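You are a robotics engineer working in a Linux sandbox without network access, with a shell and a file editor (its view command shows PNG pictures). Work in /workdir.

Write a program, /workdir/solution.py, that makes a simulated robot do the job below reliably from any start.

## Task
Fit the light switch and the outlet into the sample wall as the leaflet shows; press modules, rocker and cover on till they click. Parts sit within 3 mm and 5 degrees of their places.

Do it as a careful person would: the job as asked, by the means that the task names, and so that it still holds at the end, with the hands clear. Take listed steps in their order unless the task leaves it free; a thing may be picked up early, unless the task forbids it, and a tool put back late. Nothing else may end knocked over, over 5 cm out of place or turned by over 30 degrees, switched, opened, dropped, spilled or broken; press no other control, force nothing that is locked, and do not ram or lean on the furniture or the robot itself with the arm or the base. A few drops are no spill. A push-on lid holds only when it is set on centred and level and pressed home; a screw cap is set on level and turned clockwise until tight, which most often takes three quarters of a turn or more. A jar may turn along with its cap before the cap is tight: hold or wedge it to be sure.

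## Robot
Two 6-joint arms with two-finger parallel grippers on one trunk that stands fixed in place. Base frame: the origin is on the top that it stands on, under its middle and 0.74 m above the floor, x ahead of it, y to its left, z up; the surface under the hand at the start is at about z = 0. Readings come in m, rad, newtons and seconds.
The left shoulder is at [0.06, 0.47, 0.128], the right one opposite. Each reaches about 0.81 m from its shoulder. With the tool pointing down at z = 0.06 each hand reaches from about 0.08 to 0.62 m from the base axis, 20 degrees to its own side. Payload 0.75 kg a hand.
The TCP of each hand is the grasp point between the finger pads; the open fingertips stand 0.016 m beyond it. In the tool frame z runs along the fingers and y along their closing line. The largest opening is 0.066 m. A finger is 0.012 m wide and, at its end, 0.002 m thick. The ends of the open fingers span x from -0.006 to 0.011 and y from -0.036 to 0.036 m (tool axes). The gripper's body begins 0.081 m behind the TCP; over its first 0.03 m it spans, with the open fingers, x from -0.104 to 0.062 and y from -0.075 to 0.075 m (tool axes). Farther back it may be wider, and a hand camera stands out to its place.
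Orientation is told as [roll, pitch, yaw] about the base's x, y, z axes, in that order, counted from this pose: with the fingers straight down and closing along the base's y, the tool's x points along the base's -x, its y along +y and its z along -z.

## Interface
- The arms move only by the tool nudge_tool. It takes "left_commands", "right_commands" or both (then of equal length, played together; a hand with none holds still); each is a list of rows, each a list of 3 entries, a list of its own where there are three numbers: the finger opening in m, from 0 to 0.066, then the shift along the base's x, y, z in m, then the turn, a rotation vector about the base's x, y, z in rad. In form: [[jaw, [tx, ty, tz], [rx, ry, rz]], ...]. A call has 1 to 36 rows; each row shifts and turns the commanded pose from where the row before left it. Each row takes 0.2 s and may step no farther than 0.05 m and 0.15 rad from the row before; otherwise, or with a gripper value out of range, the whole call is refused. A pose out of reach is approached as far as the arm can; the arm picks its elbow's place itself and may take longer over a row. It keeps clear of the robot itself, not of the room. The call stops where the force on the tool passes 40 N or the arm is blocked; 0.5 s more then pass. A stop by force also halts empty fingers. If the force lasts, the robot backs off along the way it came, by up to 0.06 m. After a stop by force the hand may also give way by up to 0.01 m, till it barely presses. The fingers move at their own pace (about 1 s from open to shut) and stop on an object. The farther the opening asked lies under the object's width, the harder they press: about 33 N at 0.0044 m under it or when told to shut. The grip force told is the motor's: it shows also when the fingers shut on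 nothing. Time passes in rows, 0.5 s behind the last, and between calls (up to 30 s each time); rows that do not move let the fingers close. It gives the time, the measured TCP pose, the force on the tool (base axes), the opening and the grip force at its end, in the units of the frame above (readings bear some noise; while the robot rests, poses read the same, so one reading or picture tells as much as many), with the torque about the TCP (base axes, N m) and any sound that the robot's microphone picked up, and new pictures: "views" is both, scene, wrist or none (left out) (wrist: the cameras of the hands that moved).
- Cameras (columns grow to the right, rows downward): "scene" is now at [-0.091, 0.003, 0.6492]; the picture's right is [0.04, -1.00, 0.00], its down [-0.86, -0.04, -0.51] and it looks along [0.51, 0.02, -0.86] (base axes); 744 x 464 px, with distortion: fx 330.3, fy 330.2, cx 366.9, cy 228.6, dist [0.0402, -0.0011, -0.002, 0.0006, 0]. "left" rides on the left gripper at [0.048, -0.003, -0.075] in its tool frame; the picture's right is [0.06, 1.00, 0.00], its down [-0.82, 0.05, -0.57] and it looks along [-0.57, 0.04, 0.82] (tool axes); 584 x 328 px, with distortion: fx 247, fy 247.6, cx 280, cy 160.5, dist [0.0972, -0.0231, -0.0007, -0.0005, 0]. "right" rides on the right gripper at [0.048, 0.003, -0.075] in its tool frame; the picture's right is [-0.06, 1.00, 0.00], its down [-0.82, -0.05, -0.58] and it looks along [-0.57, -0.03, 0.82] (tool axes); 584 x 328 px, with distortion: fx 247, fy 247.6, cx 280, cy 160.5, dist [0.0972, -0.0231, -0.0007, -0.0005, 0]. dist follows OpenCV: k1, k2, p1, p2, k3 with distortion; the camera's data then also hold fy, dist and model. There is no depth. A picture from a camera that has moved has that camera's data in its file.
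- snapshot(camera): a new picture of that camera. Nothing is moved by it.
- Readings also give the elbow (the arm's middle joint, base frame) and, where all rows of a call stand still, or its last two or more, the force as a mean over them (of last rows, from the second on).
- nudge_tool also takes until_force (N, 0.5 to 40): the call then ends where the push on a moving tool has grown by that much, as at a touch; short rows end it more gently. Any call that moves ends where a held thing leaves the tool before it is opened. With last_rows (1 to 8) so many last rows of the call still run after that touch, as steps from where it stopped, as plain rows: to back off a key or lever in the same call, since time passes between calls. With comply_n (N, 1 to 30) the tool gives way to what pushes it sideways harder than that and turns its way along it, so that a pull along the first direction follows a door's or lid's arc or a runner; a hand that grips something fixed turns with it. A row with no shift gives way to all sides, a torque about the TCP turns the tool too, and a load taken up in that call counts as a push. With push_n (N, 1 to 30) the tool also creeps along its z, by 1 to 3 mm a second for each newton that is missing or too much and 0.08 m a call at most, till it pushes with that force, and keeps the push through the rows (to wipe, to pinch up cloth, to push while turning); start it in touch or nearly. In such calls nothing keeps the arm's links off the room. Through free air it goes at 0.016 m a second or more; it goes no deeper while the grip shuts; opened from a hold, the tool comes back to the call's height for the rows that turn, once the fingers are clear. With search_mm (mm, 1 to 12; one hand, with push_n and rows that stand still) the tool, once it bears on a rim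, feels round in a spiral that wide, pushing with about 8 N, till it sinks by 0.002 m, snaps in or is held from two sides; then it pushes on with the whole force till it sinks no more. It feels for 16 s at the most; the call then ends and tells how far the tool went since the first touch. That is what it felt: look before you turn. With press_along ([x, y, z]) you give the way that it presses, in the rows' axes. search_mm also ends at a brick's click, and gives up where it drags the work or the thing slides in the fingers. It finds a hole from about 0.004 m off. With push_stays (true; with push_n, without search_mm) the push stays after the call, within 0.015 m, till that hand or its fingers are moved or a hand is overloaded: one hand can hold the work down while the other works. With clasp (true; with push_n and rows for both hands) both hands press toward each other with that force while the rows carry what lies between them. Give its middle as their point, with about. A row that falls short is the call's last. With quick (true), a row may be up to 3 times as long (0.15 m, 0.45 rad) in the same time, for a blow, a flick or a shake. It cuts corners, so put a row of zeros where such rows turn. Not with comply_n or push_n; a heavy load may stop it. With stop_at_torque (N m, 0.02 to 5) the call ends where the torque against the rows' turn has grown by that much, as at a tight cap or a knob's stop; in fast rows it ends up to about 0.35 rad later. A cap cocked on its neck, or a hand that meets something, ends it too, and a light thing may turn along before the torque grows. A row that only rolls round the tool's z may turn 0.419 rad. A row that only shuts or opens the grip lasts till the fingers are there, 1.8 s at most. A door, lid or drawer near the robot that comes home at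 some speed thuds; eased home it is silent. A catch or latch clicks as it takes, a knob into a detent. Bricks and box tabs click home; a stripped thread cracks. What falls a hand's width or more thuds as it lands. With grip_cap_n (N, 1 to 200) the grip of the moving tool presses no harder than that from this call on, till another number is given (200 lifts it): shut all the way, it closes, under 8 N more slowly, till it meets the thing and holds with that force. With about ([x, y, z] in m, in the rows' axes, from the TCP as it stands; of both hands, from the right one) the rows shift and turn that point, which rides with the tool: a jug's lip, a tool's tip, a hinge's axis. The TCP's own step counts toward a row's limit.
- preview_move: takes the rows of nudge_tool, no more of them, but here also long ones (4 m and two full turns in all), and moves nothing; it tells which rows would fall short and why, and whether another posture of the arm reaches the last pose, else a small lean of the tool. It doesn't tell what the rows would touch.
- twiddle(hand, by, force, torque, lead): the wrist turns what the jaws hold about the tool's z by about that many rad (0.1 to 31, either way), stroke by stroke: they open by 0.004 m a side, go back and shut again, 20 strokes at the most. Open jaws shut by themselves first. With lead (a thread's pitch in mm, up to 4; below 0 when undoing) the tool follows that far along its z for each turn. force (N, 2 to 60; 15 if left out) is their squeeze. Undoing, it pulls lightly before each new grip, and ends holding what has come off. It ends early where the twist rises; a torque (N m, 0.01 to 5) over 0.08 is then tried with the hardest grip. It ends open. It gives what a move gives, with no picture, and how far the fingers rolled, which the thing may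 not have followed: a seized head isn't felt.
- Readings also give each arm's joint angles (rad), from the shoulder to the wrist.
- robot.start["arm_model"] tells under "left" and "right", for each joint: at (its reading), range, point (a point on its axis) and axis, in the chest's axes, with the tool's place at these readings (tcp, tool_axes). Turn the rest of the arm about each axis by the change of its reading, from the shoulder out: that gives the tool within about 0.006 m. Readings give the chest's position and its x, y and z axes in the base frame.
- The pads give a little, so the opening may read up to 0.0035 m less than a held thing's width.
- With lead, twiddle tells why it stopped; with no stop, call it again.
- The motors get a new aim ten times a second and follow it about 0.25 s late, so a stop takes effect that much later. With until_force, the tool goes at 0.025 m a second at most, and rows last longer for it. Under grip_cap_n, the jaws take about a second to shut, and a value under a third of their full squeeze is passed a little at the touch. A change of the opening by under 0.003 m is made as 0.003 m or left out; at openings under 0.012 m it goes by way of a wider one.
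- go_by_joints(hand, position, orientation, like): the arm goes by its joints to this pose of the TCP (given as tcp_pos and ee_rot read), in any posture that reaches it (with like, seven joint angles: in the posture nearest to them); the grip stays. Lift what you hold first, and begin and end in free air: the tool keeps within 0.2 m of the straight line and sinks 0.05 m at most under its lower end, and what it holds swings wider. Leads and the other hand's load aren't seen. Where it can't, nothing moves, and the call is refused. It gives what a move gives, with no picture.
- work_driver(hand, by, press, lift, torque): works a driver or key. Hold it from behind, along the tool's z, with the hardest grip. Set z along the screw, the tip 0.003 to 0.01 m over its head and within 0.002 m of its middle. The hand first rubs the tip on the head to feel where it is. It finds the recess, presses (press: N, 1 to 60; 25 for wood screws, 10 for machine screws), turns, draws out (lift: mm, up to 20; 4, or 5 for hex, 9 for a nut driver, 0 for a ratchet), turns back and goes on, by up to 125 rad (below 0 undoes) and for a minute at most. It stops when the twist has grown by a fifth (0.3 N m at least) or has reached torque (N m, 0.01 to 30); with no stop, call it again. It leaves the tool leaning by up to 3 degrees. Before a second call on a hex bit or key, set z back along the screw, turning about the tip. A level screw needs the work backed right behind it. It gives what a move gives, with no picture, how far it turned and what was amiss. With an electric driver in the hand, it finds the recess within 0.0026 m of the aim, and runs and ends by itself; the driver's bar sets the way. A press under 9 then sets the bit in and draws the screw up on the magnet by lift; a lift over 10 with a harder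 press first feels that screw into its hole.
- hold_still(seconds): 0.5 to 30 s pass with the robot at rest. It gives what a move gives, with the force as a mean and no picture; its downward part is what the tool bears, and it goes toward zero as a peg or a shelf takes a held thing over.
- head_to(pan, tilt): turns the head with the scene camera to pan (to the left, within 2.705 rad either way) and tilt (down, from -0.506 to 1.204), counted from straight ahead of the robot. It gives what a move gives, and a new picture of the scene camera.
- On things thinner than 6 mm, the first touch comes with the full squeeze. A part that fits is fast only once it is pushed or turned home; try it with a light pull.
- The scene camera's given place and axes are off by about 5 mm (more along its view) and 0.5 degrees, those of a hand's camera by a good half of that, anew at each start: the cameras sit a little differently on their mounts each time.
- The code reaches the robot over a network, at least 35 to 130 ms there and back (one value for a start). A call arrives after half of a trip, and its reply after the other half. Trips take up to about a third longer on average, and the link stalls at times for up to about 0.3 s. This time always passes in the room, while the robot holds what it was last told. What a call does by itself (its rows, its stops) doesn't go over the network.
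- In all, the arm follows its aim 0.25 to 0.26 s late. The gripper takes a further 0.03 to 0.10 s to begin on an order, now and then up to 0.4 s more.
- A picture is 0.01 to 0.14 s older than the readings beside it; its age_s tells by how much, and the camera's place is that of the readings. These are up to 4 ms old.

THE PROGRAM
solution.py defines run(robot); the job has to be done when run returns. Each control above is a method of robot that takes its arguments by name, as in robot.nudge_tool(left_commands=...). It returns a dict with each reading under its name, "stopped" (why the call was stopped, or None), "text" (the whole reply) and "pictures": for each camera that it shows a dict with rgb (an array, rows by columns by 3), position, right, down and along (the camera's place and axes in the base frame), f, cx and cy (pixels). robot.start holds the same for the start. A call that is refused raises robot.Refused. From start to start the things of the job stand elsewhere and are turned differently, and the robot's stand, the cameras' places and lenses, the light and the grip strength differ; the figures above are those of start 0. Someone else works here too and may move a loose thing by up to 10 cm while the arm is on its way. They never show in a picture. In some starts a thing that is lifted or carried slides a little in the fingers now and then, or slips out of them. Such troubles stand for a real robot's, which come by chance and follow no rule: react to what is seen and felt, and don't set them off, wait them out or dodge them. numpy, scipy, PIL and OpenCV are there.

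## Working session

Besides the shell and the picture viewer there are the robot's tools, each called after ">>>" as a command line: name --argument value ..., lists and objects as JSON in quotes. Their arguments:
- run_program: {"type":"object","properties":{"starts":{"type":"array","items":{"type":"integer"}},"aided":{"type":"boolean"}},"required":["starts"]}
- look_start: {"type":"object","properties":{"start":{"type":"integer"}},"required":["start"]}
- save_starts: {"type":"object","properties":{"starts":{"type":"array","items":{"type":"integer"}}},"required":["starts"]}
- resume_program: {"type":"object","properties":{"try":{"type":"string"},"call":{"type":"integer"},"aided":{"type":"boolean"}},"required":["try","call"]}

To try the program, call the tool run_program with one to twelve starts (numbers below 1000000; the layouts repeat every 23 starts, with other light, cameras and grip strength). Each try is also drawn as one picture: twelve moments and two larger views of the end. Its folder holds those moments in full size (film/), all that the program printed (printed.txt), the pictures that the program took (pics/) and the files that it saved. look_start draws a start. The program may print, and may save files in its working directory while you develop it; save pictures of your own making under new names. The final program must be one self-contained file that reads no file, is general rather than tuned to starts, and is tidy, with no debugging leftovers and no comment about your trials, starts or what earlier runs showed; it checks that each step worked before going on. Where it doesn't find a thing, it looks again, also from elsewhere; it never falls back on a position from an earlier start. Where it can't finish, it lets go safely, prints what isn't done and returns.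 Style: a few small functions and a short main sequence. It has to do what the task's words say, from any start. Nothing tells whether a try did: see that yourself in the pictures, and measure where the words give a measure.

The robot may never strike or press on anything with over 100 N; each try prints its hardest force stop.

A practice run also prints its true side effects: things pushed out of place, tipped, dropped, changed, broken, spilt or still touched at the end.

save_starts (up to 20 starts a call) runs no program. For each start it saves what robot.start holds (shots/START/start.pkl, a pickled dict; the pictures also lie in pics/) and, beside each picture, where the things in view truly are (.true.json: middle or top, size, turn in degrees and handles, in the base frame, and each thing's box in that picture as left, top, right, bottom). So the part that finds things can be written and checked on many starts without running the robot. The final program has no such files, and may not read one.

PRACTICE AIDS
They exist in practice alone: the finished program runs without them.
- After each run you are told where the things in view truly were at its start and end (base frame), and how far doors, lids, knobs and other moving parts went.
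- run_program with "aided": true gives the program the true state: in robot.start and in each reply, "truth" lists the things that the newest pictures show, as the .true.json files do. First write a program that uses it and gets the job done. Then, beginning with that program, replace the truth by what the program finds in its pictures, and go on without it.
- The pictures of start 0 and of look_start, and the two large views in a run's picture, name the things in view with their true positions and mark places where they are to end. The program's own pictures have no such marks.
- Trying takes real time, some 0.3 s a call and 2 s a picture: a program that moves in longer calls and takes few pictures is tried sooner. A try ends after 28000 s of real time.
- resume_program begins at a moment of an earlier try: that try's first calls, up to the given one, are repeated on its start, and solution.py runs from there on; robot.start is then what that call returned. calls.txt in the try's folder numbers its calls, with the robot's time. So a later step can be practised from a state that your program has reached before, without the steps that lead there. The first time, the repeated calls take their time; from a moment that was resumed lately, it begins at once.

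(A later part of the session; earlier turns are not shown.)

```bash
cd /workdir && cat src/c_hand.py src/d_bench.py
```

```text
# ---------------------------------------------------------------- moving
# A hand's pose is that of the point between its fingertips, with z up the fingers,
# y along their closing line and the camera on the side of -x.

TIP = pose((-0.0045, 0, -0.0153))
OPEN = 0.066
JOINTS = [0, 1, 3, 4, 5, 6]                             # the joints that move
SHOULDER, WRIST = 1, [3, 4, 5]                          # of these, the ones that move finely
FINE = [SHOULDER, *WRIST]
FRICTION = np.array([4.5, 7, 7.5, 1, 1, 3]) * 1e-3      # rad by which a joint trails its command
STIFFNESS = np.array([43, 265, 227, 78, 37, 10])        # N m per rad


class Arm:
    """Geometry of one arm."""

    def __init__(self, start, side):
        model, chest = start["arm_model"][side], start["chest position"]
        self.rest = np.array(model["at"])[JOINTS]
        self.pivots = np.array(model["point"])[JOINTS] + chest
        self.axes = np.array(model["axis"])[JOINTS]
        self.axes /= norm(self.axes, axis=1, keepdims=True)
        axes = Rotation.from_matrix(np.transpose(model["tool_axes"]) * (-1, 1, -1))
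        self.rest_pose = pose(np.add(model["tcp"], chest), turn=axes.as_rotvec()) @ TIP
        self.shoulder = self.pivots[1]

    def chain(self, angles):
        """The hand's pose at these joint angles, and how it changes with each."""
        T, pivots, axes = np.eye(4), [], []
        for pivot, axis, change in zip(self.pivots, self.axes, angles - self.rest):
            pivots.append(apply(T, pivot))
            axes.append(T[:3, :3] @ axis)
            T = T @ pose(pivot, turn=axis * change) @ pose(-pivot)
        T = T @ self.rest_pose
        return T, np.c_[np.cross(axes, T[:3, 3] - pivots), axes].T

    def solve(self, goal, angles):
        for _ in range(6):
            T, slopes = self.chain(angles)
            error = difference(T, goal)
            if norm(error) < 1e-5:
                break
            step = np.linalg.solve(slopes.T @ slopes + 1e-5 * np.eye(6), slopes.T @ error)
            angles = angles + step * min(1, 0.4 / norm(step))
            angles[2] = max(angles[2], 0.1)
        return angles

    def stretch(self, position):
        """Distance from shoulder to wrist with the fingertips at this position, pointing down."""
        return norm(np.add(position, (0, 0, 0.2153)) - self.shoulder)

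    def bearing(self, position):
        return np.arctan2(position[1] - self.shoulder[1], position[0] - self.shoulder[0])

    def twist(self, T):
        return wrap(yaw_of(T) - self.bearing(T[:3, 3]))

    def path(self, start, goal, step):
        """Poses along a straight line, turning the way that keeps the wrist off its end stop."""
        ends = [np.r_[T[:3, 3], self.twist(T), turn_of(pose(yaw=-yaw_of(T)) @ T)] for T in (start, goal)]
        change = ends[1] - ends[0]
        turn = change[3] + self.bearing(goal[:3, 3]) - self.bearing(start[:3, 3])
        count = int(max(norm(change[:3]) / step, np.hypot(turn, norm(change[4:])) / 0.1)) + 1
        return [pose(p[:3], p[3] + self.bearing(p)) @ pose(turn=p[4:])
                for p in np.linspace(*ends, count + 1)[1:]]


class Hand(Arm):
    def __init__(self, robot, side):
        super().__init__(robot.start, side)
        self.robot, self.side = robot, side
        self.error = np.zeros(6)        # true pose against the read one
        self.wall_error = None          # the same when it was last over the wall
        self.lead = np.zeros(6)         # command against the joints
        self.opening, self.view, self.mount = OPEN, None, None
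        self.part, self.held = None, None       # what it holds, and where
        self.clicks = 0                         # catches heard to take, less those heard to let go
        self.read(robot.start)

    def read(self, reply):
        self.reply = reply
        turn = Rotation.from_euler("xyz", reply[f"{self.side}_ee_rot"]).as_rotvec()
        self.reading = pose(reply[f"{self.side}_tcp_pos"], turn=turn) @ TIP
        self.angles = self.solve(self.reading, np.array(reply[f"{self.side}_joint angles"])[JOINTS])
        self.width = reply[f"{self.side}_grip_width"]
        self.load = reply.get(f"{self.side}_mean force", reply[f"{self.side}_force"])[2]
        self.clicks += str(reply.get("heard")).count("snap") - str(reply.get("heard")).count("pop")
        if reply.get("heard") or reply.get("stopped"): note("  !!", self.side, reply.get("heard"), reply.get("stopped"), reply["clock"]) #D
        if self.side in reply["pictures"] and self.mount is not None:
            self.view = View(reply["pictures"][self.side], self.pose @ self.mount)
            self.mask_fingers()

    @property
    def pose(self):
        return displaced(self.reading, self.error)

    @property
    def cargo(self):
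        """Pose of the held part, or of the empty hand."""
        return self.pose @ self.held if self.part else self.pose

    def correct(self, seen, known):
        """Learn where the hand truly is from a thing that is seen off its known pose."""
        self.error = difference(self.reading, known @ inv(seen) @ self.pose)
        self.view.pose = self.pose @ self.mount

    def calibrate(self):
        """Find the camera's true place on the hand from the fingertips in its newest picture."""
        view, edges = View(self.reply["pictures"][self.side]), finger_edges(self.width)
        guess = search_edges(view, edges, self.reading, span=8, rise=10)[0]
        fit = fit_edges(view, edges, guess, (3, 3, 3, 0.3, 0.3, 0.3))
        note('calibrate', self.side, fit.share) #D
        if fit.share > 0.8:
            self.mount = inv(fit.pose) @ view.pose

    def mask_fingers(self):
        y = self.width / MM / 2
        tip = [(-5, y, 0), (5, y, 0), (-5, y + 1.6, 0), (-17, y + 26, 60), (26, y + 5, 60), (26, y + 26, 60)]
        root = [(-14, y + 14, 45), (-14, y + 70, 45), (60, y + 70, 75), (60, y + 6, 75), (21, y + 4, 45)]
        for corners in (tip, root):
            for side in (1, -1):
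                self.view.ignore(self.pose, np.array(corners) * (1, side, 1) * MM)

    def rows(self, commands):
        """Rows that go through these joint commands, split where a step is too long."""
        poses, rows = [self.chain(angles)[0] @ inv(TIP) for angles in commands], []
        for step in map(difference, poses, poses[1:]):
            count = int(max(norm(step[:3]) / 0.048, norm(step[3:]) / 0.145)) + 1
            rows += [[self.opening, (step[:3] / count).tolist(), (step[3:] / count).tolist()]] * count
        return rows

    def send(self, commands, look=False, pause=0, slack=FRICTION):
        """Take the command through these joint angles; a lead beyond `slack` counts as sag."""
        rows = self.rows([self.angles + self.lead, *commands])
        rows += [[self.opening, [0.0] * 3, [0.0] * 3]] * max(pause, look)
        aim = commands[-1] if commands else self.angles + self.lead
        for first in range(0, len(rows), 36):
            views = "wrist" if look and first + 36 >= len(rows) else "none"
            try:
                self.read(self.robot.nudge_tool(**{f"{self.side}_commands": rows[first:first + 36]}, views=views))
            except self.robot.Refused as refusal:
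                raise Trouble(f"a move was refused: {refusal}")
            if self.reply["stopped"]:
                self.lead = np.zeros(6)
                raise Stopped(self.reply["stopped"])
        self.lead = np.clip(aim - self.angles, -slack, slack)

    def plan(self, goals, step=0.03):
        """Joint commands that lead through the goals, each joint ahead by as much as it trails."""
        commands, angles, lead, here = [], self.angles, self.lead, self.reading
        for goal in goals:
            goal = displaced(goal, -self.error)
            for point in self.path(here, goal, step):
                change = self.solve(point, angles) - angles
                ahead = np.where(abs(change) > 0.003, np.sign(change) * FRICTION, np.clip(lead, -FRICTION, FRICTION))
                if not commands and norm(ahead - lead) > 0.005:
                    commands.append(angles + 0.8 * ahead + 0.2 * lead)
                angles, lead = angles + change, ahead
                commands.append(angles + lead)
            here = goal
        return commands

    def move(self, *goals, look=False, step=0.03):
        self.send(self.plan(goals, step), look)

    def look(self):
        self.send([], look=True)

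    def grip(self, opening):
        self.opening = float(min(opening, OPEN))
        self.send([], pause=2)

    def miss(self, goal):
        """Shift and turn that the held part, or the empty hand, still needs to be at the goal."""
        return difference(self.cargo, goal)

    def carry(self, *goals, **options):
        self.move(*[goal @ inv(self.held) if self.part else goal for goal in goals], **options)

    def fine(self, shift, turn):
        """Changes of the shoulder and the wrist that shift the cargo and turn it about the upright."""
        slopes, change = self.chain(self.angles)[1], np.zeros(6)
        slopes[:3] += np.cross(slopes[3:].T, self.cargo[:3, 3] - self.pose[:3, 3]).T
        change[FINE] = np.linalg.solve(slopes[[0, 1, 2, 5]][:, FINE], [*shift, turn])
        return change

    def trim(self, goal, sink=0.0):
        """Take out a small error with the wrist and sink with the shoulder; the other joints move in jerks."""
        miss = self.miss(goal)
        change = self.fine((*0.7 * miss[:2], -sink), miss[5])
        lead = self.lead + change
        lead[WRIST] = np.clip(lead[WRIST], -0.02, 0.02)
        if sink:
            way = np.sign(change[SHOULDER])
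            lead[SHOULDER] = way * max(FRICTION[SHOULDER], way * self.lead[SHOULDER]) + change[SHOULDER]
        self.send([self.angles + lead], slack=np.inf)

    def bend(self, force):
        """Change of the joints' commands that makes the fingertips push with this force where they are."""
        return np.dot(force, self.chain(self.angles)[1][:3]) / STIFFNESS

    def wiggle(self, push, sink):
        """Push harder sideways by this force, and sway the wrist to all sides while the shoulder sinks."""
        phase = np.arange(12) * np.pi / 6
        sways = np.c_[np.sin(3 * phase), np.sin(2 * phase), np.sin(4 * phase)] * (2.8 * MM, 2.8 * MM, 0.7 * DEG)
        sways = [*sways, np.zeros(3)]
        self.send([self.angles + self.lead + self.bend(push) + self.fine((*sway[:2], -down), sway[2])
                   for sway, down in zip(sways, np.linspace(0, sink, len(sways)))], slack=np.inf)

    def settle(self, goal, sideways=0.7 * MM, upright=2.5 * MM):
        """Bring the held part, or the empty hand, to the goal by the readings."""
        for attempt in range(9):
            miss = self.miss(goal)
            if attempt < 6 and (abs(miss[2]) > upright or norm(miss[:2]) > 3 * MM or norm(miss[3:5]) > 1.1 * DEG):
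                self.carry(goal, step=0.008)
            elif norm(miss[:2]) > sideways or abs(miss[5]) > 0.35 * DEG:
                self.trim(goal)
            else:
                break
        note("    settle", attempt, self.miss(goal) * U) #D

    def press(self, force):
        """Bear down with this force, or until something clicks."""
        clicks = self.clicks
        for _ in range(3):
            if self.clicks > clicks or self.load > force - 2:
                break
            bend = self.bend((0, 0, self.load - force))
            self.send([self.angles + self.lead + bend * share for share in np.arange(1, 6) / 5], pause=3, slack=np.inf)
            note("    press", force, round(self.load, 1), self.reply[self.side + "_force"], self.cargo[:3, 3] * 1e3, turn_of(pose(yaw=-yaw_of(self.cargo)) @ self.cargo) / DEG, self.clicks) #D

    def ease(self):
        self.send([self.angles + self.lead * share for share in (0.6, 0.3, 0)])

# ---------------------------------------------------------------- the table

REACH = 0.588           # greatest stretch at which an arm still works well
TRAVEL = 0.11           # height of the empty fingertips on their way
CARRY = 0.085           # height of a part's foot on its way
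QUARTER = np.pi / 2
PANS = (0.0, 0.6, -0.6)
LOOKOUTS = ((0.32, 0.08), (0.17, 0.15), (0.3, 0.3))     # of the left hand; the right one's are opposite


def gap(points, T, half):
    """Level distance of points from a box's footprint; below 0 inside it."""
    return (abs(apply(inv(T), points)[..., :2]) - np.array(half) * MM).max(-1)


def footprint(T, back, front, side):
    """Points that fill a level rectangle, given in mm about the pose T."""
    x, y = np.meshgrid(np.linspace(-back, front, 9), np.linspace(-side, side, 17))
    return apply(T, np.c_[x.ravel(), y.ravel(), 0 * x.ravel()] * MM)


def lookouts(hand):
    return [pose((x, y * np.sign(hand.shoulder[1]), 0.2)) for x, y in LOOKOUTS]


def on_table(T):
    return T[2, 3] < 0.02


class Bench:
    """The robot's hands, and what is known of the things on the table."""

    def __init__(self, robot):
        self.robot = robot
        self.hands = [Hand(robot, side) for side in ("left", "right")]
        self.worker = None      # the hand that was last at work on the wall
        self.wall = None        # pose of the wall's top
        self.loose = {}         # where the loose parts were last seen
        self.misses = {part: [] for part in PARTS}      # where they were looked for in vain
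        self.handled = set()
        self.fitted = []        # parts in their seats
        self.silent = []        # of these, the ones that would not click
        self.clutter = None     # where the table is neither bare nor taken by a known thing

    @property
    def clicks_due(self):
        expected = sum(bool(part.press_at) and part not in self.silent for part in self.fitted)
        return expected > sum(hand.clicks for hand in self.hands)

    def seat(self, part):
        return self.wall @ pose(np.array(part.seat) * MM)

    def obstacles(self, part):
        """All known things but this part, with their poses."""
        things = [(WALL, self.wall), *self.loose.items(), *[(other, self.seat(other)) for other in self.fitted]]
        return [(thing, T) for thing, T in things if thing is not part]

    def park(self, hand):
        rest = pose((0.3, 0.85 * hand.shoulder[1], 0.24))
        if norm(hand.miss(rest)[:3]) > 0.04:
            hand.move(levelled(hand.pose, max(hand.pose[2, 3], TRAVEL)), rest)

    def other(self, hand):
        return self.hands[1 - self.hands.index(hand)]

    def make_way(self, hand):
        self.park(self.other(hand))

    def survey(self, pan=0.0):
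        """Look at the whole table with the arms out of the way."""
        for hand in self.hands:
            self.park(hand)
        view = View(self.robot.head_to(pan=pan, tilt=1.1)["pictures"]["scene"])
        if self.wall is None:
            score, guess = spot(view, WALL, WALL_HEIGHT)
            if score < 0.3:
                return
            self.wall = levelled(track(view, WALL, guess, (8, 8, 1, 0.3, 0.3, 3)).pose, WALL_HEIGHT)
        self.loose = {}
        self.spot_parts(view)
        self.clutter = (colour_maps(view, 0)["wood"] < 0.5) & (gap(TABLE, self.wall, WALL.half) > 0.05)
        for part, T in self.loose.items():
            self.clutter &= gap(TABLE, T, part.half) > 0.035

    def spot_parts(self, view):
        """Note the missing parts that this picture shows on the table, but not where one was missed twice."""
        beside_wall = gap(TABLE, self.wall, WALL.half) > 0.015
        for part in PARTS:
            if part not in self.fitted and part not in self.loose:
                misses = sum(gap(TABLE, T, (20, 20)) < 0 for T in self.misses[part])
                score, T = spot(view, part, allowed=beside_wall & (misses < 2))
                note("spot", part.name, round(float(score), 2), T is not None and T[:2, 3] * 1e3) #D
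                if score > 0.4:
                    self.loose[part] = T

    def clutter_at(self, points):
        cells = np.clip((points - TABLE[0, 0])[:, :2] / CELL, 0, np.array(TABLE.shape[1::-1]) - 1).astype(int)
        return self.clutter[cells[:, 1], cells[:, 0]].mean()

    def clearance(self, T, opening, part):
        """Level gap between the fingers at pose T and the things beside a part."""
        gaps = []
        for thing, place in self.obstacles(part):
            depth = (place[2, 3] - T[2, 3]) / MM + thing.top
            if depth > -2:
                fingers = footprint(T, 5 + 0.2 * depth, 5 + 0.35 * depth, opening / MM / 2 + 2 + 0.45 * depth)
                gaps.append(gap(fingers, place, thing.half).min())
        return min(gaps, default=1.0)

    def outward(self, T):
        """Level direction that leads from T straight away from the wall."""
        local = (inv(self.wall) @ T)[:2, 3]
        axis = np.argmax(abs(local) - np.array(WALL.half) * MM)
        return self.wall[:3, axis] * np.sign(local[axis])

    def way_out(self, part, T):
        """Shift that draws a part from under the wall's overhang, if it lies there."""
        outline = footprint(T, part.half[0], part.half[0], part.half[1])
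        distance = 0.0
        while on_table(T) and gap(outline + distance * self.outward(T), self.wall, WALL.half).min() < 0.008:
            distance += 0.004
        return distance * self.outward(T)

    def grasp(self, hand, part, T):
        """The hand's best pose on a part that lies at T, its opening, and how far the part has to be dragged first."""
        options = []
        for quarter, drag in product(range(4), (0, 0.02, 0.03, 0.04) if on_table(T) else (0,)):
            width = part.grip_widths[quarter % 2] * MM
            grasp, opening = pose((0, 0, part.grip_z * MM), quarter * QUARTER), min(width + 0.014, OPEN)
            there = pose(drag * self.outward(T)) @ T @ grasp
            twist = abs(hand.twist(there))
            if width and twist < 160 * DEG:
                tight = max(0.012 - self.clearance(there, opening, part), 0)
                cost = 200 * tight + 10 * self.clutter_at(footprint(there, 85, 115, 85)) + 0.2 * twist
                options.append((cost + 0.25 * (quarter % 2) + 1.8 * (drag > 0) + 20 * drag, grasp, opening, drag))
        return min(options, key=lambda option: option[0])[1:]

    def stretch(self, hand, part, T):
        """How far the arm must stretch to carry a part over the place T."""
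        return hand.stretch((*T[:2, 3], CARRY + part.grip_z * MM))

    def nearest_hand(self, part, *places):
        return min(self.hands, key=lambda hand: max(self.stretch(hand, part, T) for T in places))

    def relay_place(self, part):
        """A bare place on the table that both hands reach."""
        def cost(T):
            area = footprint(T, part.half[0] + 15, part.half[0] + 15, part.half[1] + 15)
            room = min(gap(area, place, thing.half).min() for thing, place in self.obstacles(part))
            stretch = max(self.stretch(hand, part, T) for hand in self.hands)
            body = footprint(T, 110, 110, 110)
            return (100 * max(0.02 - room, 0) + 200 * max(stretch - REACH + 0.01, 0) + stretch
                    + 10 * self.clutter_at(area) + 5 * self.clutter_at(body))

        return min((pose((x, y, 0), yaw_of(self.wall)) for x in np.arange(0.12, 0.36, 0.01)
                    for y in np.arange(-0.12, 0.121, 0.01)), key=cost)
```

```bash
cd /workdir && cat src/e_steps.py
```

```text
# ---------------------------------------------------------------- looking

def key_share(fit, part):
    count = sum(map(len, part.key))
    return fit.found[-count:].sum() / max(fit.seen[-count:].sum(), 8)


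def see_wall(bench, hand, span=6, cover=None):
    """Learn from the newest picture where the hand truly is over the wall."""
    cover = (hand.part, hand.cargo) if hand.part else cover
    doubt = (8, 8, 6, 2.5, 2.5, 4) if span > 6 else (2, 2, 2, 0.7, 0.7, 1)
    wall = wall_with([part for part in bench.fitted if not cover or part is not cover[0]])
    fit = track(hand.view, wall, bench.wall, doubt, span, cover=cover)
    note("  wall", round(fit.share, 2), fit.seen.sum(), difference(bench.wall, fit.pose) * U, fit.spread * U) #D
    if fit.share < 0.5:
        raise Trouble("the wall is not seen from the hand")
    hand.correct(fit.pose, bench.wall)
    hand.wall_error = hand.error


def see_loose(bench, hand, part, span, turns=(0,)):
    """Where the part lies in the hand's newest picture, turned by one of the turns."""
    guess = bench.loose.pop(part)
    low = on_table(guess)
    options = (dict(doubt=(6, 6, 5, 1.5, 1.5, 5), cover=(WALL, bench.wall)) if low else
               dict(doubt=(6, 6, 6, 7, 7, 6), rise=span // 3, turn=span // 2, on_wood=False))
    fits = [track(hand.view, part, guess @ pose(yaw=turn), span=span, **options) for turn in turns]
    fit = max(fits, key=lambda f: f.share + key_share(f, part))
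    note("  see", part.name, [(round(float(f.share), 2), round(float(key_share(f, part)), 2)) for f in fits], difference(guess, fit.pose) * U) #D
    clear = all(key_share(fit, part) - key_share(f, part) > 0.3 for f in fits if f is not fit)
    if fit.share < (0.65 if low else 0.55) or not clear:
        bench.misses[part].append(guess)
        raise Trouble(f"the {part.name} is not where it was seen")
    bench.loose[part] = fit.pose
    if low and tilt_of(fit.pose) < 7 * DEG:
        bench.loose[part] = levelled(fit.pose, 0)
        hand.correct(fit.pose, bench.loose[part])
    return bench.loose[part]


def see_held(hand, on_wood=False):
    """Where the part sits in the fingers in the newest picture; it may have slid."""
    fits = []
    for lean in (0, 8, -8):
        guess = hand.pose @ pose(turn=(0, lean * DEG, 0)) @ hand.held
        fits.append(track(hand.view, hand.part, guess, (1.5, 1.5, 2, 2, 2, 1.5), 4, 8, 2, on_wood=on_wood))
        if fits[-1].share > 0.7:
            break
    fit = max(fits, key=lambda f: f.share)
    note("  held", round(fit.share, 2), difference(hand.held, inv(hand.pose) @ fit.pose) * U, (inv(hand.pose) @ fit.pose)[:3, 3] * 1e3) #D
    if fit.share < 0.5:
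        raise Trouble(f"the {hand.part.name} is not seen in the fingers")
    hand.held = inv(hand.pose) @ fit.pose


def overlook(bench, hand):
    """Look at the whole wall with the empty hand."""
    side = np.sign(hand.shoulder[1])
    bench.make_way(hand)
    hand.opening = OPEN
    if hand.wall_error is not None:
        hand.error = hand.wall_error
    hand.move(levelled(hand.pose, max(hand.pose[2, 3], TRAVEL)),
              bench.wall @ pose((-0.1 * side, 0, 0.075), np.pi * (side < 0)), look=True)
    see_wall(bench, hand, span=26)


def search_wall(bench, part):
    """Look for a part that has fallen onto the wall."""
    hand = bench.nearest_hand(part, bench.wall)
    overlook(bench, hand)


def seek(bench, part):
    """Look for a part with the head, turned several ways, and then from above with each hand."""
    for pan in PANS:
        if part not in bench.loose:
            bench.survey(pan)
        if part not in bench.loose and part in bench.handled and pan == 0:
            search_wall(bench, part)
    for hand in bench.hands:
        for lookout in lookouts(hand):
            if part not in bench.loose:
                bench.make_way(hand)
                hand.move(lookout, look=True)
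                bench.spot_parts(hand.view)
    if part not in bench.loose:
        bench.misses[part].clear()
        raise Trouble(f"the {part.name} is not in sight")


def prepare(bench):
    """Find the wall, and let each hand learn where its camera sits and the way to the wall."""
    for hand in bench.hands:
        for lookout in [None, *lookouts(hand)[::-1]]:
            if hand.mount is None:
                if lookout is not None:
                    hand.move(lookout, look=True)
                hand.calibrate()
        if hand.mount is None:
            raise Trouble(f"the {hand.side} camera does not show the fingertips")
    bench.wall = None
    for pan in PANS:
        if bench.wall is None:
            bench.survey(pan)
    if bench.wall is None:
        raise Trouble("the wall is not in sight")
    for hand in bench.hands:
        overlook(bench, hand)


# ---------------------------------------------------------------- picking

def inspect(bench, hand, part):
    """Take a close look at a loose part, from another height after each miss."""
    T = bench.loose[part]
    grasp = bench.grasp(hand, part, T)[0]
    distance = (0.07, 0.09, 0.055)[len(bench.misses[part]) % 3]
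    above = levelled(T @ grasp @ pose((-0.01, 0, 0)), T[2, 3] + part.top * MM + distance)
    hand.opening = OPEN
    hand.move(levelled(hand.pose, max(hand.pose[2, 3], TRAVEL)), levelled(above, max(above[2, 3], TRAVEL)), above,
              look=True)
    return see_loose(bench, hand, part, 26, (0, QUARTER) if part.key else (0,))


def drag_clear(bench, hand, part):
    """Put the closed fingertips on a part that has no room for them round it, and drag it away from the wall."""
    T = bench.loose[part]
    grasp, _, drag = bench.grasp(hand, part, T)
    outward = bench.outward(T)
    touch = pose(0.012 * outward) @ levelled(T @ grasp, part.top * MM)
    hand.opening = 0.002
    hand.move(levelled(touch, hand.pose[2, 3]), up(0.012) @ touch, step=0.015)
    lower(hand, touch, 3 - part.top, firmness=4)
    hand.move(pose(drag * outward - (0, 0, 0.005)) @ hand.pose, step=0.005)
    note("  dragged", drag, hand.miss(touch) * U, hand.reply[hand.side + "_force"]) #D
    let_go(hand, 0)
    bench.loose[part] = pose(drag * outward) @ T


def pick(bench, hand, part):
    bench.make_way(hand)
    T = inspect(bench, hand, part)
    for _ in range(2):
        if bench.grasp(hand, part, T)[2]:
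            drag_clear(bench, hand, part)
            T = inspect(bench, hand, part)
    grasp, hand.opening, _ = bench.grasp(hand, part, T)
    over = pose((0, 0, (part.top - part.grip_z + 9) * MM))
    hand.move(levelled(T @ grasp @ over, hand.pose[2, 3]), T @ grasp @ over, look=True)
    T = see_loose(bench, hand, part, 10)
    hand.settle(T @ grasp @ over, 1 * MM, 4 * MM)
    hand.move(T @ grasp @ up(0.002), step=0.005, look=True)
    T = see_loose(bench, hand, part, 4)
    hand.settle(T @ grasp, 1.5 * MM, 1.2 * MM)
    hand.grip(0)
    width = part.grip_widths[round(yaw_of(grasp) / QUARTER) % 2] * MM
    note("  width", hand.width, width, hand.miss(T @ grasp) * U) #D
    if abs(hand.width + 0.001 - width) > 0.003:
        raise Trouble(f"the fingers missed the {part.name}")
    hand.part, hand.held = part, pose((inv(hand.pose) @ T)[:3, 3] * (1, 0, 1), -yaw_of(grasp))
    del bench.loose[part]
    bench.handled.add(part)
    way_out = bench.way_out(part, T)
    note("  way out", way_out * 1e3) #D
    drawn = [pose(way_out + (0, 0, 0.002)) @ hand.pose] if way_out.any() else []
    hand.move(*drawn, pose(way_out + (0, 0, 0.02)) @ hand.pose, step=0.01, look=True)
    see_held(hand, on_wood=on_table(T))


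def let_go(hand, room=11):
    """Take the load off, open the fingers by `room` mm and draw them straight up."""
    hand.ease()
    hand.part = None
    hand.grip(hand.width + room * MM)
    hand.move(up(0.038) @ hand.pose, step=0.008)


def nearest_turn(hand, T):
    """Of a place and the same turned by half, the one that is easier for the wrist."""
    return min((T, T @ pose(yaw=np.pi)), key=lambda S: abs(hand.twist(S @ inv(hand.held))))


def put_down(bench, hand):
    """Set the held part on the table where both hands reach it."""
    part = hand.part
    place = nearest_turn(hand, bench.relay_place(part))
    hand.carry(levelled(hand.cargo, CARRY), up(CARRY) @ place, up(0.022) @ place)
    lower(hand, place, -15, firmness=5, step=4 * MM)
    let_go(hand)
    bench.loose[part] = place


def fetch(bench, part):
    """Get the part into a hand that reaches its seat, by way of the other hand if need be."""
    seek(bench, part)
    places = bench.loose[part], bench.seat(part)
    hand = bench.nearest_hand(part, *places)
    note("fetch", part.name, hand.side, np.array([bench.stretch(hand, part, T) for T in places]), hand.reply["clock"]) #D
    if max(bench.stretch(hand, part, T) for T in places) > REACH:
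        giver, hand = (bench.nearest_hand(part, T) for T in places)
        if giver is not hand:
            pick(bench, giver, part)
            put_down(bench, giver)
    pick(bench, hand, part)
    return hand


# ---------------------------------------------------------------- fitting

def height(hand, seat):
    return -hand.miss(seat)[2] / MM


def line_up(bench, hand, goal):
    """Bring the held part to the goal over the wall, going by the pictures."""
    for _ in range(4):
        hand.settle(goal, 1.2 * MM)
        hand.look()
        see_held(hand)
        see_wall(bench, hand)
        note("    off", hand.miss(goal) * U) #D
        if norm(hand.miss(goal)[:2]) < 2 * MM and abs(height(hand, goal)) < 3.5:
            break
    hand.settle(goal, 0.6 * MM, 4 * MM)


def lower(hand, goal, floor, firmness=8, step=2 * MM):
    """Sink in small steps, keeping to the goal's axis, until `floor` mm over it or until held up."""
    stalls = 0
    while height(hand, goal) > floor and stalls < (2 if hand.load > firmness else 7):
        before = height(hand, goal)
        hand.trim(goal, sink=step)
        stalls = stalls + 1 if before - height(hand, goal) < 0.5 else 0
        note("    lower", hand.miss(goal) * U, hand.reply[hand.side + "_force"], round(hand.lead[1] * 1e3)) #D


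def leaning(hand, seat):
    """Pose in which the held part is lowered to its seat, and the way that it is then pushed.

    It starts short of the seat and is pushed away from the shoulder, where a loaded arm drifts anyway.
    """
    part = hand.part
    way = np.sign((seat[:3, 3] - hand.shoulder) @ seat[:3, :3]) * (1, 1, 0)
    slope = way[:2] * part.lean * DEG
    return seat @ pose(-1.4 * MM * way * bool(part.push), turn=(slope[1], -slope[0], 0)), seat[:3, :3] @ way / norm(way)


def work_in(hand, seat):
    """Dip the part's low corner into the opening, then push and wiggle until the rest follows."""
    part, (leant, way) = hand.part, leaning(hand, seat)
    inside = part.entry - part.depth
    lower(hand, leant, part.entry + 1.3 if part.push else inside, firmness=3)
    if height(hand, seat) > inside:
        hand.trim(seat)
    for turn in range(8):
        if height(hand, seat) <= inside or hand.load > 10 or norm(hand.miss(seat)[:2]) > 4 * MM:
            break
        hand.wiggle(way * part.push * (turn < 4), sink=1.5 * MM)
        note("    wiggle", (inv(seat) @ hand.cargo)[:3, 3] * 1e3, turn_of(inv(seat) @ hand.cargo) / DEG, way @ seat[:3, :3], hand.reply[hand.side + "_force"], round(hand.lead[1] * 1e3)) #D
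    return height(hand, seat) < part.entry - part.depth / 2


def insert(bench, hand):
    """Set the held part into its opening; where it catches on the rim, lift it and try again."""
    part = hand.part
    seat = nearest_turn(hand, bench.seat(part))
    start = up(part.hover * MM) @ leaning(hand, seat)[0]
    hand.carry(levelled(hand.cargo, max(hand.cargo[2, 3], CARRY)))
    hand.error = hand.wall_error
    hand.carry(levelled(seat, CARRY), look=True)
    see_held(hand)
    see_wall(bench, hand, span=12)
    for _ in range(5):
        hand.carry(start, step=0.006)
        line_up(bench, hand, start)
        if work_in(hand, seat):
            return seat
        note("CAUGHT", part.name, hand.miss(seat) * U) #D
        hand.ease()
        hand.move(up(0.008) @ hand.pose, step=0.004)
    raise Trouble(f"the {part.name} does not go into its opening")


def press_home(bench, hand, seat):
    """Go down until held up, then press ever harder while a click is due."""
    lower(hand, seat, -3)
    with suppress(Stopped):
        for force in range(10, 36, 5):
            if bench.clicks_due:
                hand.press(force)


def place(bench, part):
    """Bring the part to its seat; a module is pressed home while it is still held."""
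    hand = bench.worker = fetch(bench, part)
    seat = insert(bench, hand)
    if part in (SWITCH, OUTLET):
        hand.carry(up(0.004) @ seat, step=0.005)
    bench.fitted.append(part)
    if part in (SWITCH, OUTLET):
        press_home(bench, hand, seat)
    let_go(hand, part.room)


def look_at_seat(bench, part, distance):
    """Bring an empty hand over a fitted part, see where it truly is, and give that hand."""
    seat, hand = bench.seat(part), bench.worker
    if bench.stretch(hand, part, seat) > REACH and hand is not bench.nearest_hand(part, seat):
        hand = bench.worker = bench.other(hand)
        overlook(bench, hand)
    above = pose((*seat[:2, 3], WALL_HEIGHT + distance), yaw_of(hand.pose))
    hand.opening = OPEN
    hand.move(levelled(hand.pose, above[2, 3]), above, look=True)
    see_wall(bench, hand, span=8, cover=(part, seat))
    return hand


def check_seat(bench, part):
    """Make sure that the part lies in its seat; if not, it counts as loose again."""
    seat = bench.seat(part)
    for distance in (0.05, 0.07):
        view = look_at_seat(bench, part, distance).view
        fit = track(view, replace(part, foot=()), seat, (3, 3, 4, 3, 3, 3), span=6, rise=8, on_wood=False)
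        off = difference(seat, fit.pose)
        note("  check", part.name, round(fit.share, 2), off * U, fit.spread * U) #D
        if fit.share > 0.55 and norm(off[:2]) < 2.5 * MM and off[2] < part.entry * MM / 2 and norm(off[3:]) < 2.8 * DEG:
            return
    bench.fitted.remove(part)
    if fit.share > 0.55:
        bench.loose[part] = fit.pose
    raise Trouble(f"the {part.name} is not in its seat")


def press_on(bench, part):
    """Press on a fitted part with the fingertips."""
    hand = look_at_seat(bench, part, 0.04)
    top = pose(bench.seat(part)[:3, 3], yaw_of(hand.pose)) @ up(part.press_at[1] * MM)
    hand.opening = part.press_at[0] * MM
    hand.settle(up((part.top - part.press_at[1] + 9) * MM) @ top, 1 * MM, 2.5 * MM)
    press_home(bench, hand, top)
    hand.ease()
    hand.move(levelled(hand.pose, WALL_HEIGHT + 0.045), step=0.01)


def fit_part(bench, part):
    """Fit a part and press it till it clicks, and with it any that has come loose again."""
    if part not in bench.fitted:
        place(bench, part)
    if part is FRAME or bench.clicks_due:
        check_seat(bench, part)
    uppermost = {other.seat[0]: other for other in bench.fitted if other.press_at}.values()
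    for other in 2 * sorted(uppermost, key=lambda other: other is not part):
        if bench.clicks_due:
            press_on(bench, other)
    if bench.clicks_due:
        bench.silent.append(part)
    note("FITTED", part.name, bench.clicks_due, [hand.clicks for hand in bench.hands]) #D


# ---------------------------------------------------------------- the job

def free_hands(bench):
    """Put down what is still held, and raise the open hands."""
    for hand in bench.hands:
        if hand.part:
            hand.grip(0)
        if hand.part and hand.part not in bench.fitted and hand.width > 0.008:
            put_down(bench, hand)
        elif hand.part or hand.pose[2, 3] < CARRY:
            if hand.part: note("DROPPED", hand.part.name, hand.cargo[:3, 3] * 1e3) #D
            let_go(hand, hand.part.room if hand.part else 4)
            hand.move(levelled(hand.pose, max(hand.pose[2, 3], TRAVEL)))


def persist(bench, step, *arguments):
    """Do a step, beginning afresh with free hands after each trouble; tell whether it worked."""
    for _ in range(8):
        try:
            free_hands(bench)
            step(bench, *arguments)
            return True
        except Trouble as trouble:
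            print(f"Trouble: {trouble}")
    return False


def withdraw(bench):
    for hand in bench.hands:
        bench.park(hand)


def run(robot):
    bench = Bench(robot)
    done = []
    if persist(bench, prepare):
        done = list(takewhile(lambda part: persist(bench, fit_part, part), PARTS))
    persist(bench, withdraw)
    undone = [part.name for part in PARTS if part not in done or part in bench.silent]
    print("Not fitted or not clicked home: " + ", ".join(undone) if undone else "All parts are fitted and home.")
```

```bash
cd /workdir && cat dev/exp8.py dev/hook.py dev/sum.sh dev/show.py dev/common.py; ls runs | tail -30
```

```text
_place=place; _SAMPLES=[]; _rng=np.random.default_rng()
_TN={'double frame':FRAME,'switch module':SWITCH,'outlet module':OUTLET,'switch rocker':ROCKER,'outlet cover':COVER}
def place(bench, part):
    todo=bench.__dict__.setdefault('todo',{SWITCH:2,OUTLET:3,FRAME:4,ROCKER:4,COVER:5})
    while todo[part]:
        hand=fetch(bench,part); todo[part]-=1
        near=todo[part]%2==0
        off=_rng.uniform(-1,1,3)*((10,10,6) if near else (45,35,30))
        goal=nearest_turn(hand,bench.seat(part)@pose((off[0]*MM,off[1]*MM,0),off[2]*DEG))
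        hand.carry(levelled(hand.cargo,max(hand.cargo[2,3],CARRY))); hand.error=hand.wall_error
        hand.carry(levelled(goal,CARRY)); hand.part=None; hand.grip(OPEN)
        for h in bench.hands: bench.park(h)
        r=bench.robot.head_to(pan=0,tilt=1.1)
        t=[t for t in r['truth'] if _TN.get(t['name']) is part]
        note('SAMPLE',part.name,off,t and {k:t[0][k] for k in ('centre','yaw','tilt')})
        s=dict(part=part.name,fitted=[p.name for p in bench.fitted],wall=bench.wall,scene=r['pictures']['scene'],truth=t and t[0],views=[]); _SAMPLES.append(s)
        overlook(bench,hand); s['views'].append((hand.view.picture,hand.view.pose.copy(),hand.view.blind))
        hand.move(up(0.05)@hand.pose@pose((0.06,0,0)),look=True); s['views'].append((hand.view.picture,hand.view.pose.copy(),hand.view.blind))
        s['n']=_N[0]; _pk.dump(_SAMPLES,open('samples.pkl','wb'))
        if t and t[0]['centre'][2]>0.04:
            bench.loose[part]=pose((*t[0]['centre'][:2],t[0]['centre'][2]-part.top*MM/2),t[0]['yaw']*DEG); s['guess']=bench.loose[part]
    _place(bench,part)
def search_wall(bench,part):
    r=bench.robot.head_to(pan=0,tilt=1.1); t=[t for t in r['truth'] if _TN.get(t['name']) is part]
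    if t and t[0]['centre'][2]>0.04: bench.loose[part]=pose((*t[0]['centre'][:2],t[0]['centre'][2]-part.top*MM/2),t[0]['yaw']*DEG)

# ---- development logging
import pickle as _pk, time as _t
np.set_printoptions(linewidth=200,suppress=True,precision=2)
U=np.repeat([1/MM,1/DEG],3)
_LOG=[]; _VIEWS={}; _track=track; _vinit=View.__init__; _N=[0]; _NOTES=[]; _print=print
def note(*a): _NOTES.append(f'[{_N[0]}] '+' '.join(str(x) for x in a))
def print(*a): note(*a); _print(*a)
def _init(self,picture,camera=None):
    _vinit(self,picture,camera); self.picture=picture; _N[0]+=1; self.n=_N[0]
View.__init__=_init
def track(view,thing,guess,doubt=(4,4,4,2,2,3),span=0,rise=0,turn=6,cover=None,on_wood=True):
    f=_track(view,thing,guess,doubt,span,rise,turn,cover,on_wood)
    _VIEWS[view.n]=view.picture
    _LOG.append(dict(n=view.n,cam=view.pose.copy(),blind=np.packbits(view.blind),thing=thing.name,edges=thing.edges(on_wood),blocks=thing.blocks,guess=guess,pose=f.pose,seen=f.seen,found=f.found,spread=f.spread,doubt=doubt,span=span,on_wood=on_wood,cover=cover and (cover[0].name,cover[1])))
    return f
_run=run
def run(robot):
    _NOTES.clear(); _LOG.clear(); _VIEWS.clear(); _N[0]=0; t=_t.time(); c=_t.process_time()
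    try: _run(robot)
    finally:
        note('real',round(_t.time()-t),'cpu',round(_t.process_time()-c))
        _pk.dump((_LOG,_VIEWS),open('log.pkl','wb')); open('notes.txt','w').write('\n'.join(_NOTES)+'\n')
#!/bin/bash
# sum.sh RUN -> short account of each try
for d in /workdir/runs/$1_*; do echo "== $(basename $d) $(grep -c '^' $d/calls.txt) calls $(tail -1 $d/calls.txt | cut -d' ' -f2)s $(tail -1 $d/notes.txt | cut -d' ' -f2-)"; grep -h "Trouble\|CAUGHT\|DROPPED\|!! .* None [a-z]\|pop\|thud\|Not fitted\|Error" $d/notes.txt $( [ -s $d/notes.txt ] || echo $d/printed.txt) | cut -c1-${W:-130}; done
# show.py run [view numbers | a:b] -> dev/a.png
from common import *
L,V=load(sys.argv[1]); ns=sorted({e['n'] for e in L})
if len(sys.argv)==2:
    for n in ns: print(n,[(e['thing'][:6],round(float(e['found'].sum()/max(e['seen'].sum(),30)),2)) for e in L if e['n']==n])
    sys.exit()
sel=[]
for a in sys.argv[2:]:
    if ':' in a: lo,hi=map(int,a.split(':')); sel+=[n for n in ns if lo<=n<=hi]
    else: sel.append(int(a))
ims=[]
for n in sel:
    es=[e for e in L if e['n']==n]; last={}
    for e in es:
        if e['thing'] not in last or e['found'].sum()>=last[e['thing']]['found'].sum()*0.9: last[e['thing']]=e
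    v=view_of(es[-1],V); fits=[(e['edges'],v.pose@inv(e['cam'])@e['pose'],e['seen'],e['found']) for e in last.values()]
    sc=float(os.environ.get('SC',1.5))
    im=draw(v,V[n],[] if os.environ.get('RAW') else fits,sc,blind=not os.environ.get('RAW')); cv2.putText(im,str(n),(4,16),0,.6,(0,255,255),1); ims.append(im)
cv2.imwrite('dev/a.png',grid(ims,int(os.environ.get('COLS',2))))
import sys,pickle,glob,types,os,json
import numpy as np, cv2
_src=''.join(open(f).read() for f in sorted(glob.glob('/workdir/src/[a-z]_*.py')))
exec(compile(_src,'sol','exec'))
np.set_printoptions(linewidth=200,suppress=True,precision=2)
U=np.repeat([1/MM,1/DEG],3)
NAMES={t.name:t for t in (WALL,*PARTS)}
def load(run):
    d=glob.glob(f'/workdir/runs/{run}*')[0]
    return pickle.load(open(d+'/log.pkl','rb'))
def view_of(e,V):
    v=View(V[e['n']],e['cam'].copy()); v.blind=np.unpackbits(e['blind'])[:v.blind.size].reshape(v.blind.shape); return v
def draw(v,pic,fits,sc=2,blind=True):
    im=cv2.resize(pic['rgb'].astype(np.uint8)[...,::-1],None,fx=sc,fy=sc,interpolation=cv2.INTER_CUBIC)
    if blind:
        c,_=cv2.findContours(cv2.resize(v.blind,None,fx=sc,fy=sc,interpolation=cv2.INTER_NEAREST),cv2.RETR_LIST,cv2.CHAIN_APPROX_SIMPLE); cv2.drawContours(im,c,-1,(255,128,0),1)
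    for edges,T,seen,found in fits:
        uv=(v.pixels(T,edges[:,:3])+.5)*sc-.5
        for i,u in enumerate(uv):
            if i<len(seen) and seen[i]: cv2.circle(im,tuple(np.round(u*4).astype(int)),4,(0,255,0) if found[i] else (0,0,255),-1,cv2.LINE_AA,2)
    return im
def grid(ims,cols):
    H=max(i.shape[0] for i in ims);W=max(i.shape[1] for i in ims)
    ims=[np.pad(i,((0,H-i.shape[0]),(0,W-i.shape[1]),(0,0))) for i in ims]
    while len(ims)%cols: ims.append(ims[0]*0)
    return np.vstack([np.hstack(ims[j:j+cols]) for j in range(0,len(ims),cols)])
def rectify(v,T,z,half=45,res=0.1):
    g=np.arange(-half,half,res)*MM; X,Y=np.meshgrid(g,-g)
    return v.colours(v.pixels(T,np.stack([X,Y,X*0+z*MM],-1))).clip(0,255).astype(np.uint8)[...,::-1]
def bundle(model,d,views,Ts,blocks=(),rounds=3):
    from scipy.optimize import least_squares
    keys=list(d)
    for it in range(rounds):
        E=model(d); fits=[fit_edges(v,E,T,(10,10,10,5,5,5),blocks) for v,T in zip(views,Ts)]; Ts=[f.pose for f in fits]; M=[]
        for v,f in zip(views,fits):
            q,n,ok=match_edges(v,f.pose,E[f.seen],4 if it==0 else 2.5); M.append((np.flatnonzero(f.seen)[ok],q[ok],n[ok]))
        mv=lambda T,x:T@pose(x[:3]*1e-3,turn=x[3:6]*1e-2)
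        def res(x):
            E=model(dict(zip(keys,x)))
            return np.concatenate([((v.pixels(mv(T,x[len(keys)+6*k:]),E[i,:3])-q)*n).sum(1) for k,(v,T,(i,q,n)) in enumerate(zip(views,Ts,M))]+[(x[:len(keys)]-list(d.values()))*0.05])
        s=least_squares(res,np.r_[list(d.values()),np.zeros(6*len(views))],loss='cauchy',f_scale=0.3); d=dict(zip(keys,s.x))
        Ts=[mv(T,s.x[len(keys)+6*k:]) for k,T in enumerate(Ts)]
    print({k:round(float(v),2) for k,v in d.items()},np.median(abs(s.fun)),[round(f.share,2) for f in fits])
    return d,Ts,fits
def rect_n(half,z,contrast,shows=0,at=(0,0),corner=3.,n=12):
    (w,h),(x,y),c=half,at,corner
    return np.vstack([line((x+x0,y+y0,z),(x+x1,y+y1,z),contrast,shows,np.hypot(x1-x0,y1-y0)/(n+.01)) for x0,y0,x1,y1 in [(c-w,-h,w-c,-h),(w,c-h,w,h-c),(w-c,h,c-w,h),(-w,h-c,-w,c-h)]])
013_start0
013_start1
013_start8
014_start0
014_start1
014_start2
014_start3
014_start4
014_start5
015_start1
015_start5
016_start1
016_start5
017_start1
017_start5
018_start1
019_start1
019_start5
020_start1
021_start1
022_start4
022_start5
023_start0
023_start11
023_start2
023_start3
023_start7
023_start9
024_start4
024_start8
```

```bash
cd /workdir && dev/sum.sh 023; for s in 0 2 9 11; do echo == $s; grep -h "fetch\|  held\|DROPPED\|!!\|FITTED" runs/023_start$s/notes.txt | awk '!/held/ || 1' | cut -c1-120 | grep -v "held 0\.[5-9].* \[ *-\?0\.[0-9]* *-\?0\.[0-9]* *-\?0\.[0-9]* " | head -70; done
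```

```text
== 023_start0 191 calls 469.9s real 363 cpu 81
[21]   !! left None stopped in row 13 (left hand): the held thing left the tool; the commanded pose is now the measured one 158.9
[22] Trouble: stopped in row 13 (left hand): the held thing left the tool; the commanded pose is now the measured one
[22] DROPPED frame [303.86  50.84  80.1 ]
[32] Trouble: the frame is not in sight
[42] Trouble: the frame is not in sight
[52] Trouble: the frame is not in sight
[62] Trouble: the frame is not in sight
[72] Trouble: the frame is not in sight
[82] Trouble: the frame is not in sight
[92] Trouble: the frame is not in sight
[92] Not fitted or not clicked home: frame, rocker, cover
== 023_start11 227 calls 321.4s real 255 cpu 11
== 023_start2 299 calls 419.5s real 331 cpu 13
[32]   !! left None stopped in row 1 (left hand): the held thing left the tool; the commanded pose is now the measured one 254.5
[33] Trouble: stopped in row 1 (left hand): the held thing left the tool; the commanded pose is now the measured one
[33] DROPPED rocker [163.77   9.19  86.51]
[48] CAUGHT cover [-0.8   0.15 -7.69 -0.23 -0.43 -0.01]
== 023_start3 477 calls 705.7s real 622 cpu 14
[34] CAUGHT rocker [-1.07 -0.9  -7.5   3.97  1.83  0.11]
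[35] CAUGHT rocker [-1.35 -0.74 -8.39  3.28  2.95  0.09]
[36] CAUGHT rocker [-0.95 -0.92 -7.47  4.2   3.06  0.27]
[37] CAUGHT rocker [-1.23  0.57 -8.53  3.76  2.97 -0.14]
[38] CAUGHT rocker [-1.36  0.85 -7.6   3.58  2.17  0.11]
[38] Trouble: the rocker does not go into its opening
[44] CAUGHT rocker [-0.24 -0.57 -7.64  2.94  2.32 -0.56]
[45] CAUGHT rocker [-3.6  -1.01 -8.36  2.9   2.85  0.4 ]
[46] CAUGHT rocker [-0.09 -1.1  -7.84  3.05  3.74 -0.06]
[47] CAUGHT rocker [-2.45 -1.34 -7.96  2.8   1.49  0.23]
[48] CAUGHT rocker [-3.56 -0.84 -8.92  2.74  2.57  0.12]
[48] Trouble: the rocker does not go into its opening
== 023_start7 232 calls 358.4s real 282 cpu 17
[13] Trouble: the outlet module is not where it was seen
[28] Trouble: the rocker is not where it was seen
[30] Trouble: the rocker is not where it was seen
== 023_start9 241 calls 507.1s real 360 cpu 34
[32]   !! right None stopped in row 3 (right hand): the held thing left the tool; the commanded pose is now the measured one 248.8
[32] Trouble: stopped in row 3 (right hand): the held thing left the tool; the commanded pose is now the measured one
[32] DROPPED rocker [335.78 -22.79  88.17]
[37]   !! right None stopped in row 7 (right hand): the held thing left the tool; the commanded pose is now the measured one 284.8
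[38] Trouble: stopped in row 7 (right hand): the held thing left the tool; the commanded pose is now the measured one
[38] DROPPED rocker [200.42 -11.19  93.28]
[43] Trouble: the rocker is not where it was seen
[48] Trouble: the rocker is not where it was seen
[58] Trouble: the rocker is not in sight
[63] Trouble: the rocker is not where it was seen
[68] Trouble: the rocker is not where it was seen
[78] Trouble: the rocker is not in sight
[78] Not fitted or not clicked home: rocker, cover
== 0
[5] fetch switch module left [np.float64(0.544), np.float64(0.5)] 19.1
[9]   held 0.9 [ 3.27 -0.01  0.04 -0.02  0.01  0.02] [  3.72  -0.01 -27.87]
[10]   held 0.9 [-1.48  0.06 -2.69  0.04  2.82  0.13] [  2.24   0.05 -30.56]
[11]   !! left snap None 64.1
[11] FITTED switch module False [1, 0]
[11] fetch outlet module right [np.float64(0.442), np.float64(0.574)] 28.0
[17]   !! right snap None 135.4
[17] FITTED outlet module False [1, 1]
[17] fetch frame left [np.float64(0.294), np.float64(0.519)] 76.8
[21]   !! left None stopped in row 13 (left hand): the held thing left the tool; the commanded pose is now the measured 
[22] DROPPED frame [303.86  50.84  80.1 ]
== 2
[5] fetch switch module left [np.float64(0.462), np.float64(0.5)] 19.2
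[11]   !! left snap None 77.9
[11] FITTED switch module False [1, 0]
[11] fetch outlet module right [np.float64(0.523), np.float64(0.575)] 27.6
[17]   !! right snap None 143.1
[17] FITTED outlet module False [1, 1]
[17] fetch frame left [np.float64(0.336), np.float64(0.519)] 85.1
[24] FITTED frame False [1, 1]
[24] fetch rocker right [np.float64(0.265), np.float64(0.629)] 151.4
[28]   held 1.0 [ 0.21 -0.07 -0.11 -0.02  0.18 -0.16] [ 0.11 -0.07 -5.1 ]
[32]   held 1.0 [ 0.1   0.04  0.24 -0.47 -0.06 -0.01] [-0.32  0.04 -4.79]
[32]   !! left None stopped in row 1 (left hand): the held thing left the tool; the commanded pose is now the measured o
[33] DROPPED rocker [163.77   9.19  86.51]
[34] fetch rocker left [np.float64(0.516), np.float64(0.49)] 264.2
[38]   held 1.0 [ 0.03 -0.02 -0.13 -0.32  0.07  0.27] [-0.29 -0.02 -3.61]
[42]   !! left snap None 322.0
[42] FITTED rocker False [2, 1]
[42] fetch cover right [np.float64(0.318), np.float64(0.57)] 230.5
[47]   held 0.96 [-0.32  0.05 -4.67  0.3   1.18  0.  ] [  0.28  -0.06 -17.4 ]
[51]   !! right snap None 412.9
[51] FITTED cover False [2, 2]
== 9
[5] fetch switch module left [np.float64(0.334), np.float64(0.543)] 19.8
[13]   !! left snap None 90.8
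[13] FITTED switch module False [1, 0]
[13] fetch outlet module right [np.float64(0.289), np.float64(0.455)] 28.8
[17]   held 0.93 [ 1.17 -0.13 -0.02 -0.2   0.17 -0.19] [  0.99  -0.13 -27.91]
[18]   held 0.88 [-0.36  0.06 -3.74  0.1   0.88 -0.09] [  0.63  -0.07 -31.65]
[19]   held 0.77 [-0.08 -0.04 -2.44 -0.03  0.3   0.06] [  0.55  -0.11 -34.09]
[20]   !! right snap None 143.1
[20] FITTED outlet module False [1, 1]
[20] fetch frame left [np.float64(0.317), np.float64(0.567)] 98.1
[27] FITTED frame False [1, 1]
[27] fetch rocker right [np.float64(0.534), np.float64(0.508)] 150.8
[32]   held 1.0 [ 0.54 -0.07  0.07 -0.33 -0.44 -0.65] [-0.46 -0.07 -2.87]
[32]   !! right None stopped in row 3 (right hand): the held thing left the tool; the commanded pose is now the measured
[32] DROPPED rocker [335.78 -22.79  88.17]
[33] fetch rocker right [np.float64(0.546), np.float64(0.508)] 264.6
[37]   !! right None stopped in row 7 (right hand): the held thing left the tool; the commanded pose is now the measured
[38] DROPPED rocker [200.42 -11.19  93.28]
[42] fetch rocker right [np.float64(0.437), np.float64(0.508)] 305.9
[47] fetch rocker right [np.float64(0.437), np.float64(0.508)] 342.7
[62] fetch rocker right [np.float64(0.437), np.float64(0.508)] 411.9
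[67] fetch rocker right [np.float64(0.437), np.float64(0.508)] 448.3
== 11
[5] fetch switch module left [np.float64(0.381), np.float64(0.532)] 19.4
[11]   !! left snap None 69.8
[11] FITTED switch module False [1, 0]
[11] fetch outlet module right [np.float64(0.371), np.float64(0.465)] 27.9
[15]   held 0.98 [-3.51 -0.12 -0.33 -0.16 -0.33 -0.06] [ -0.93  -0.12 -28.3 ]
[16]   held 0.91 [ 0.5   0.07 -2.7   0.02 -0.68 -0.11] [ -0.43  -0.05 -31.  ]
[17]   !! right snap None 130.3
[17] FITTED outlet module False [1, 1]
[17] fetch frame left [np.float64(0.278), np.float64(0.555)] 82.7
[24] FITTED frame False [1, 1]
[24] fetch rocker right [np.float64(0.247), np.float64(0.518)] 138.3
[32]   !! right snap None 267.7
[32] FITTED rocker False [1, 2]
[32] fetch cover right [np.float64(0.33), np.float64(0.459)] 270.3
[40]   !! right snap None 314.9
[40] FITTED cover False [1, 3]
```

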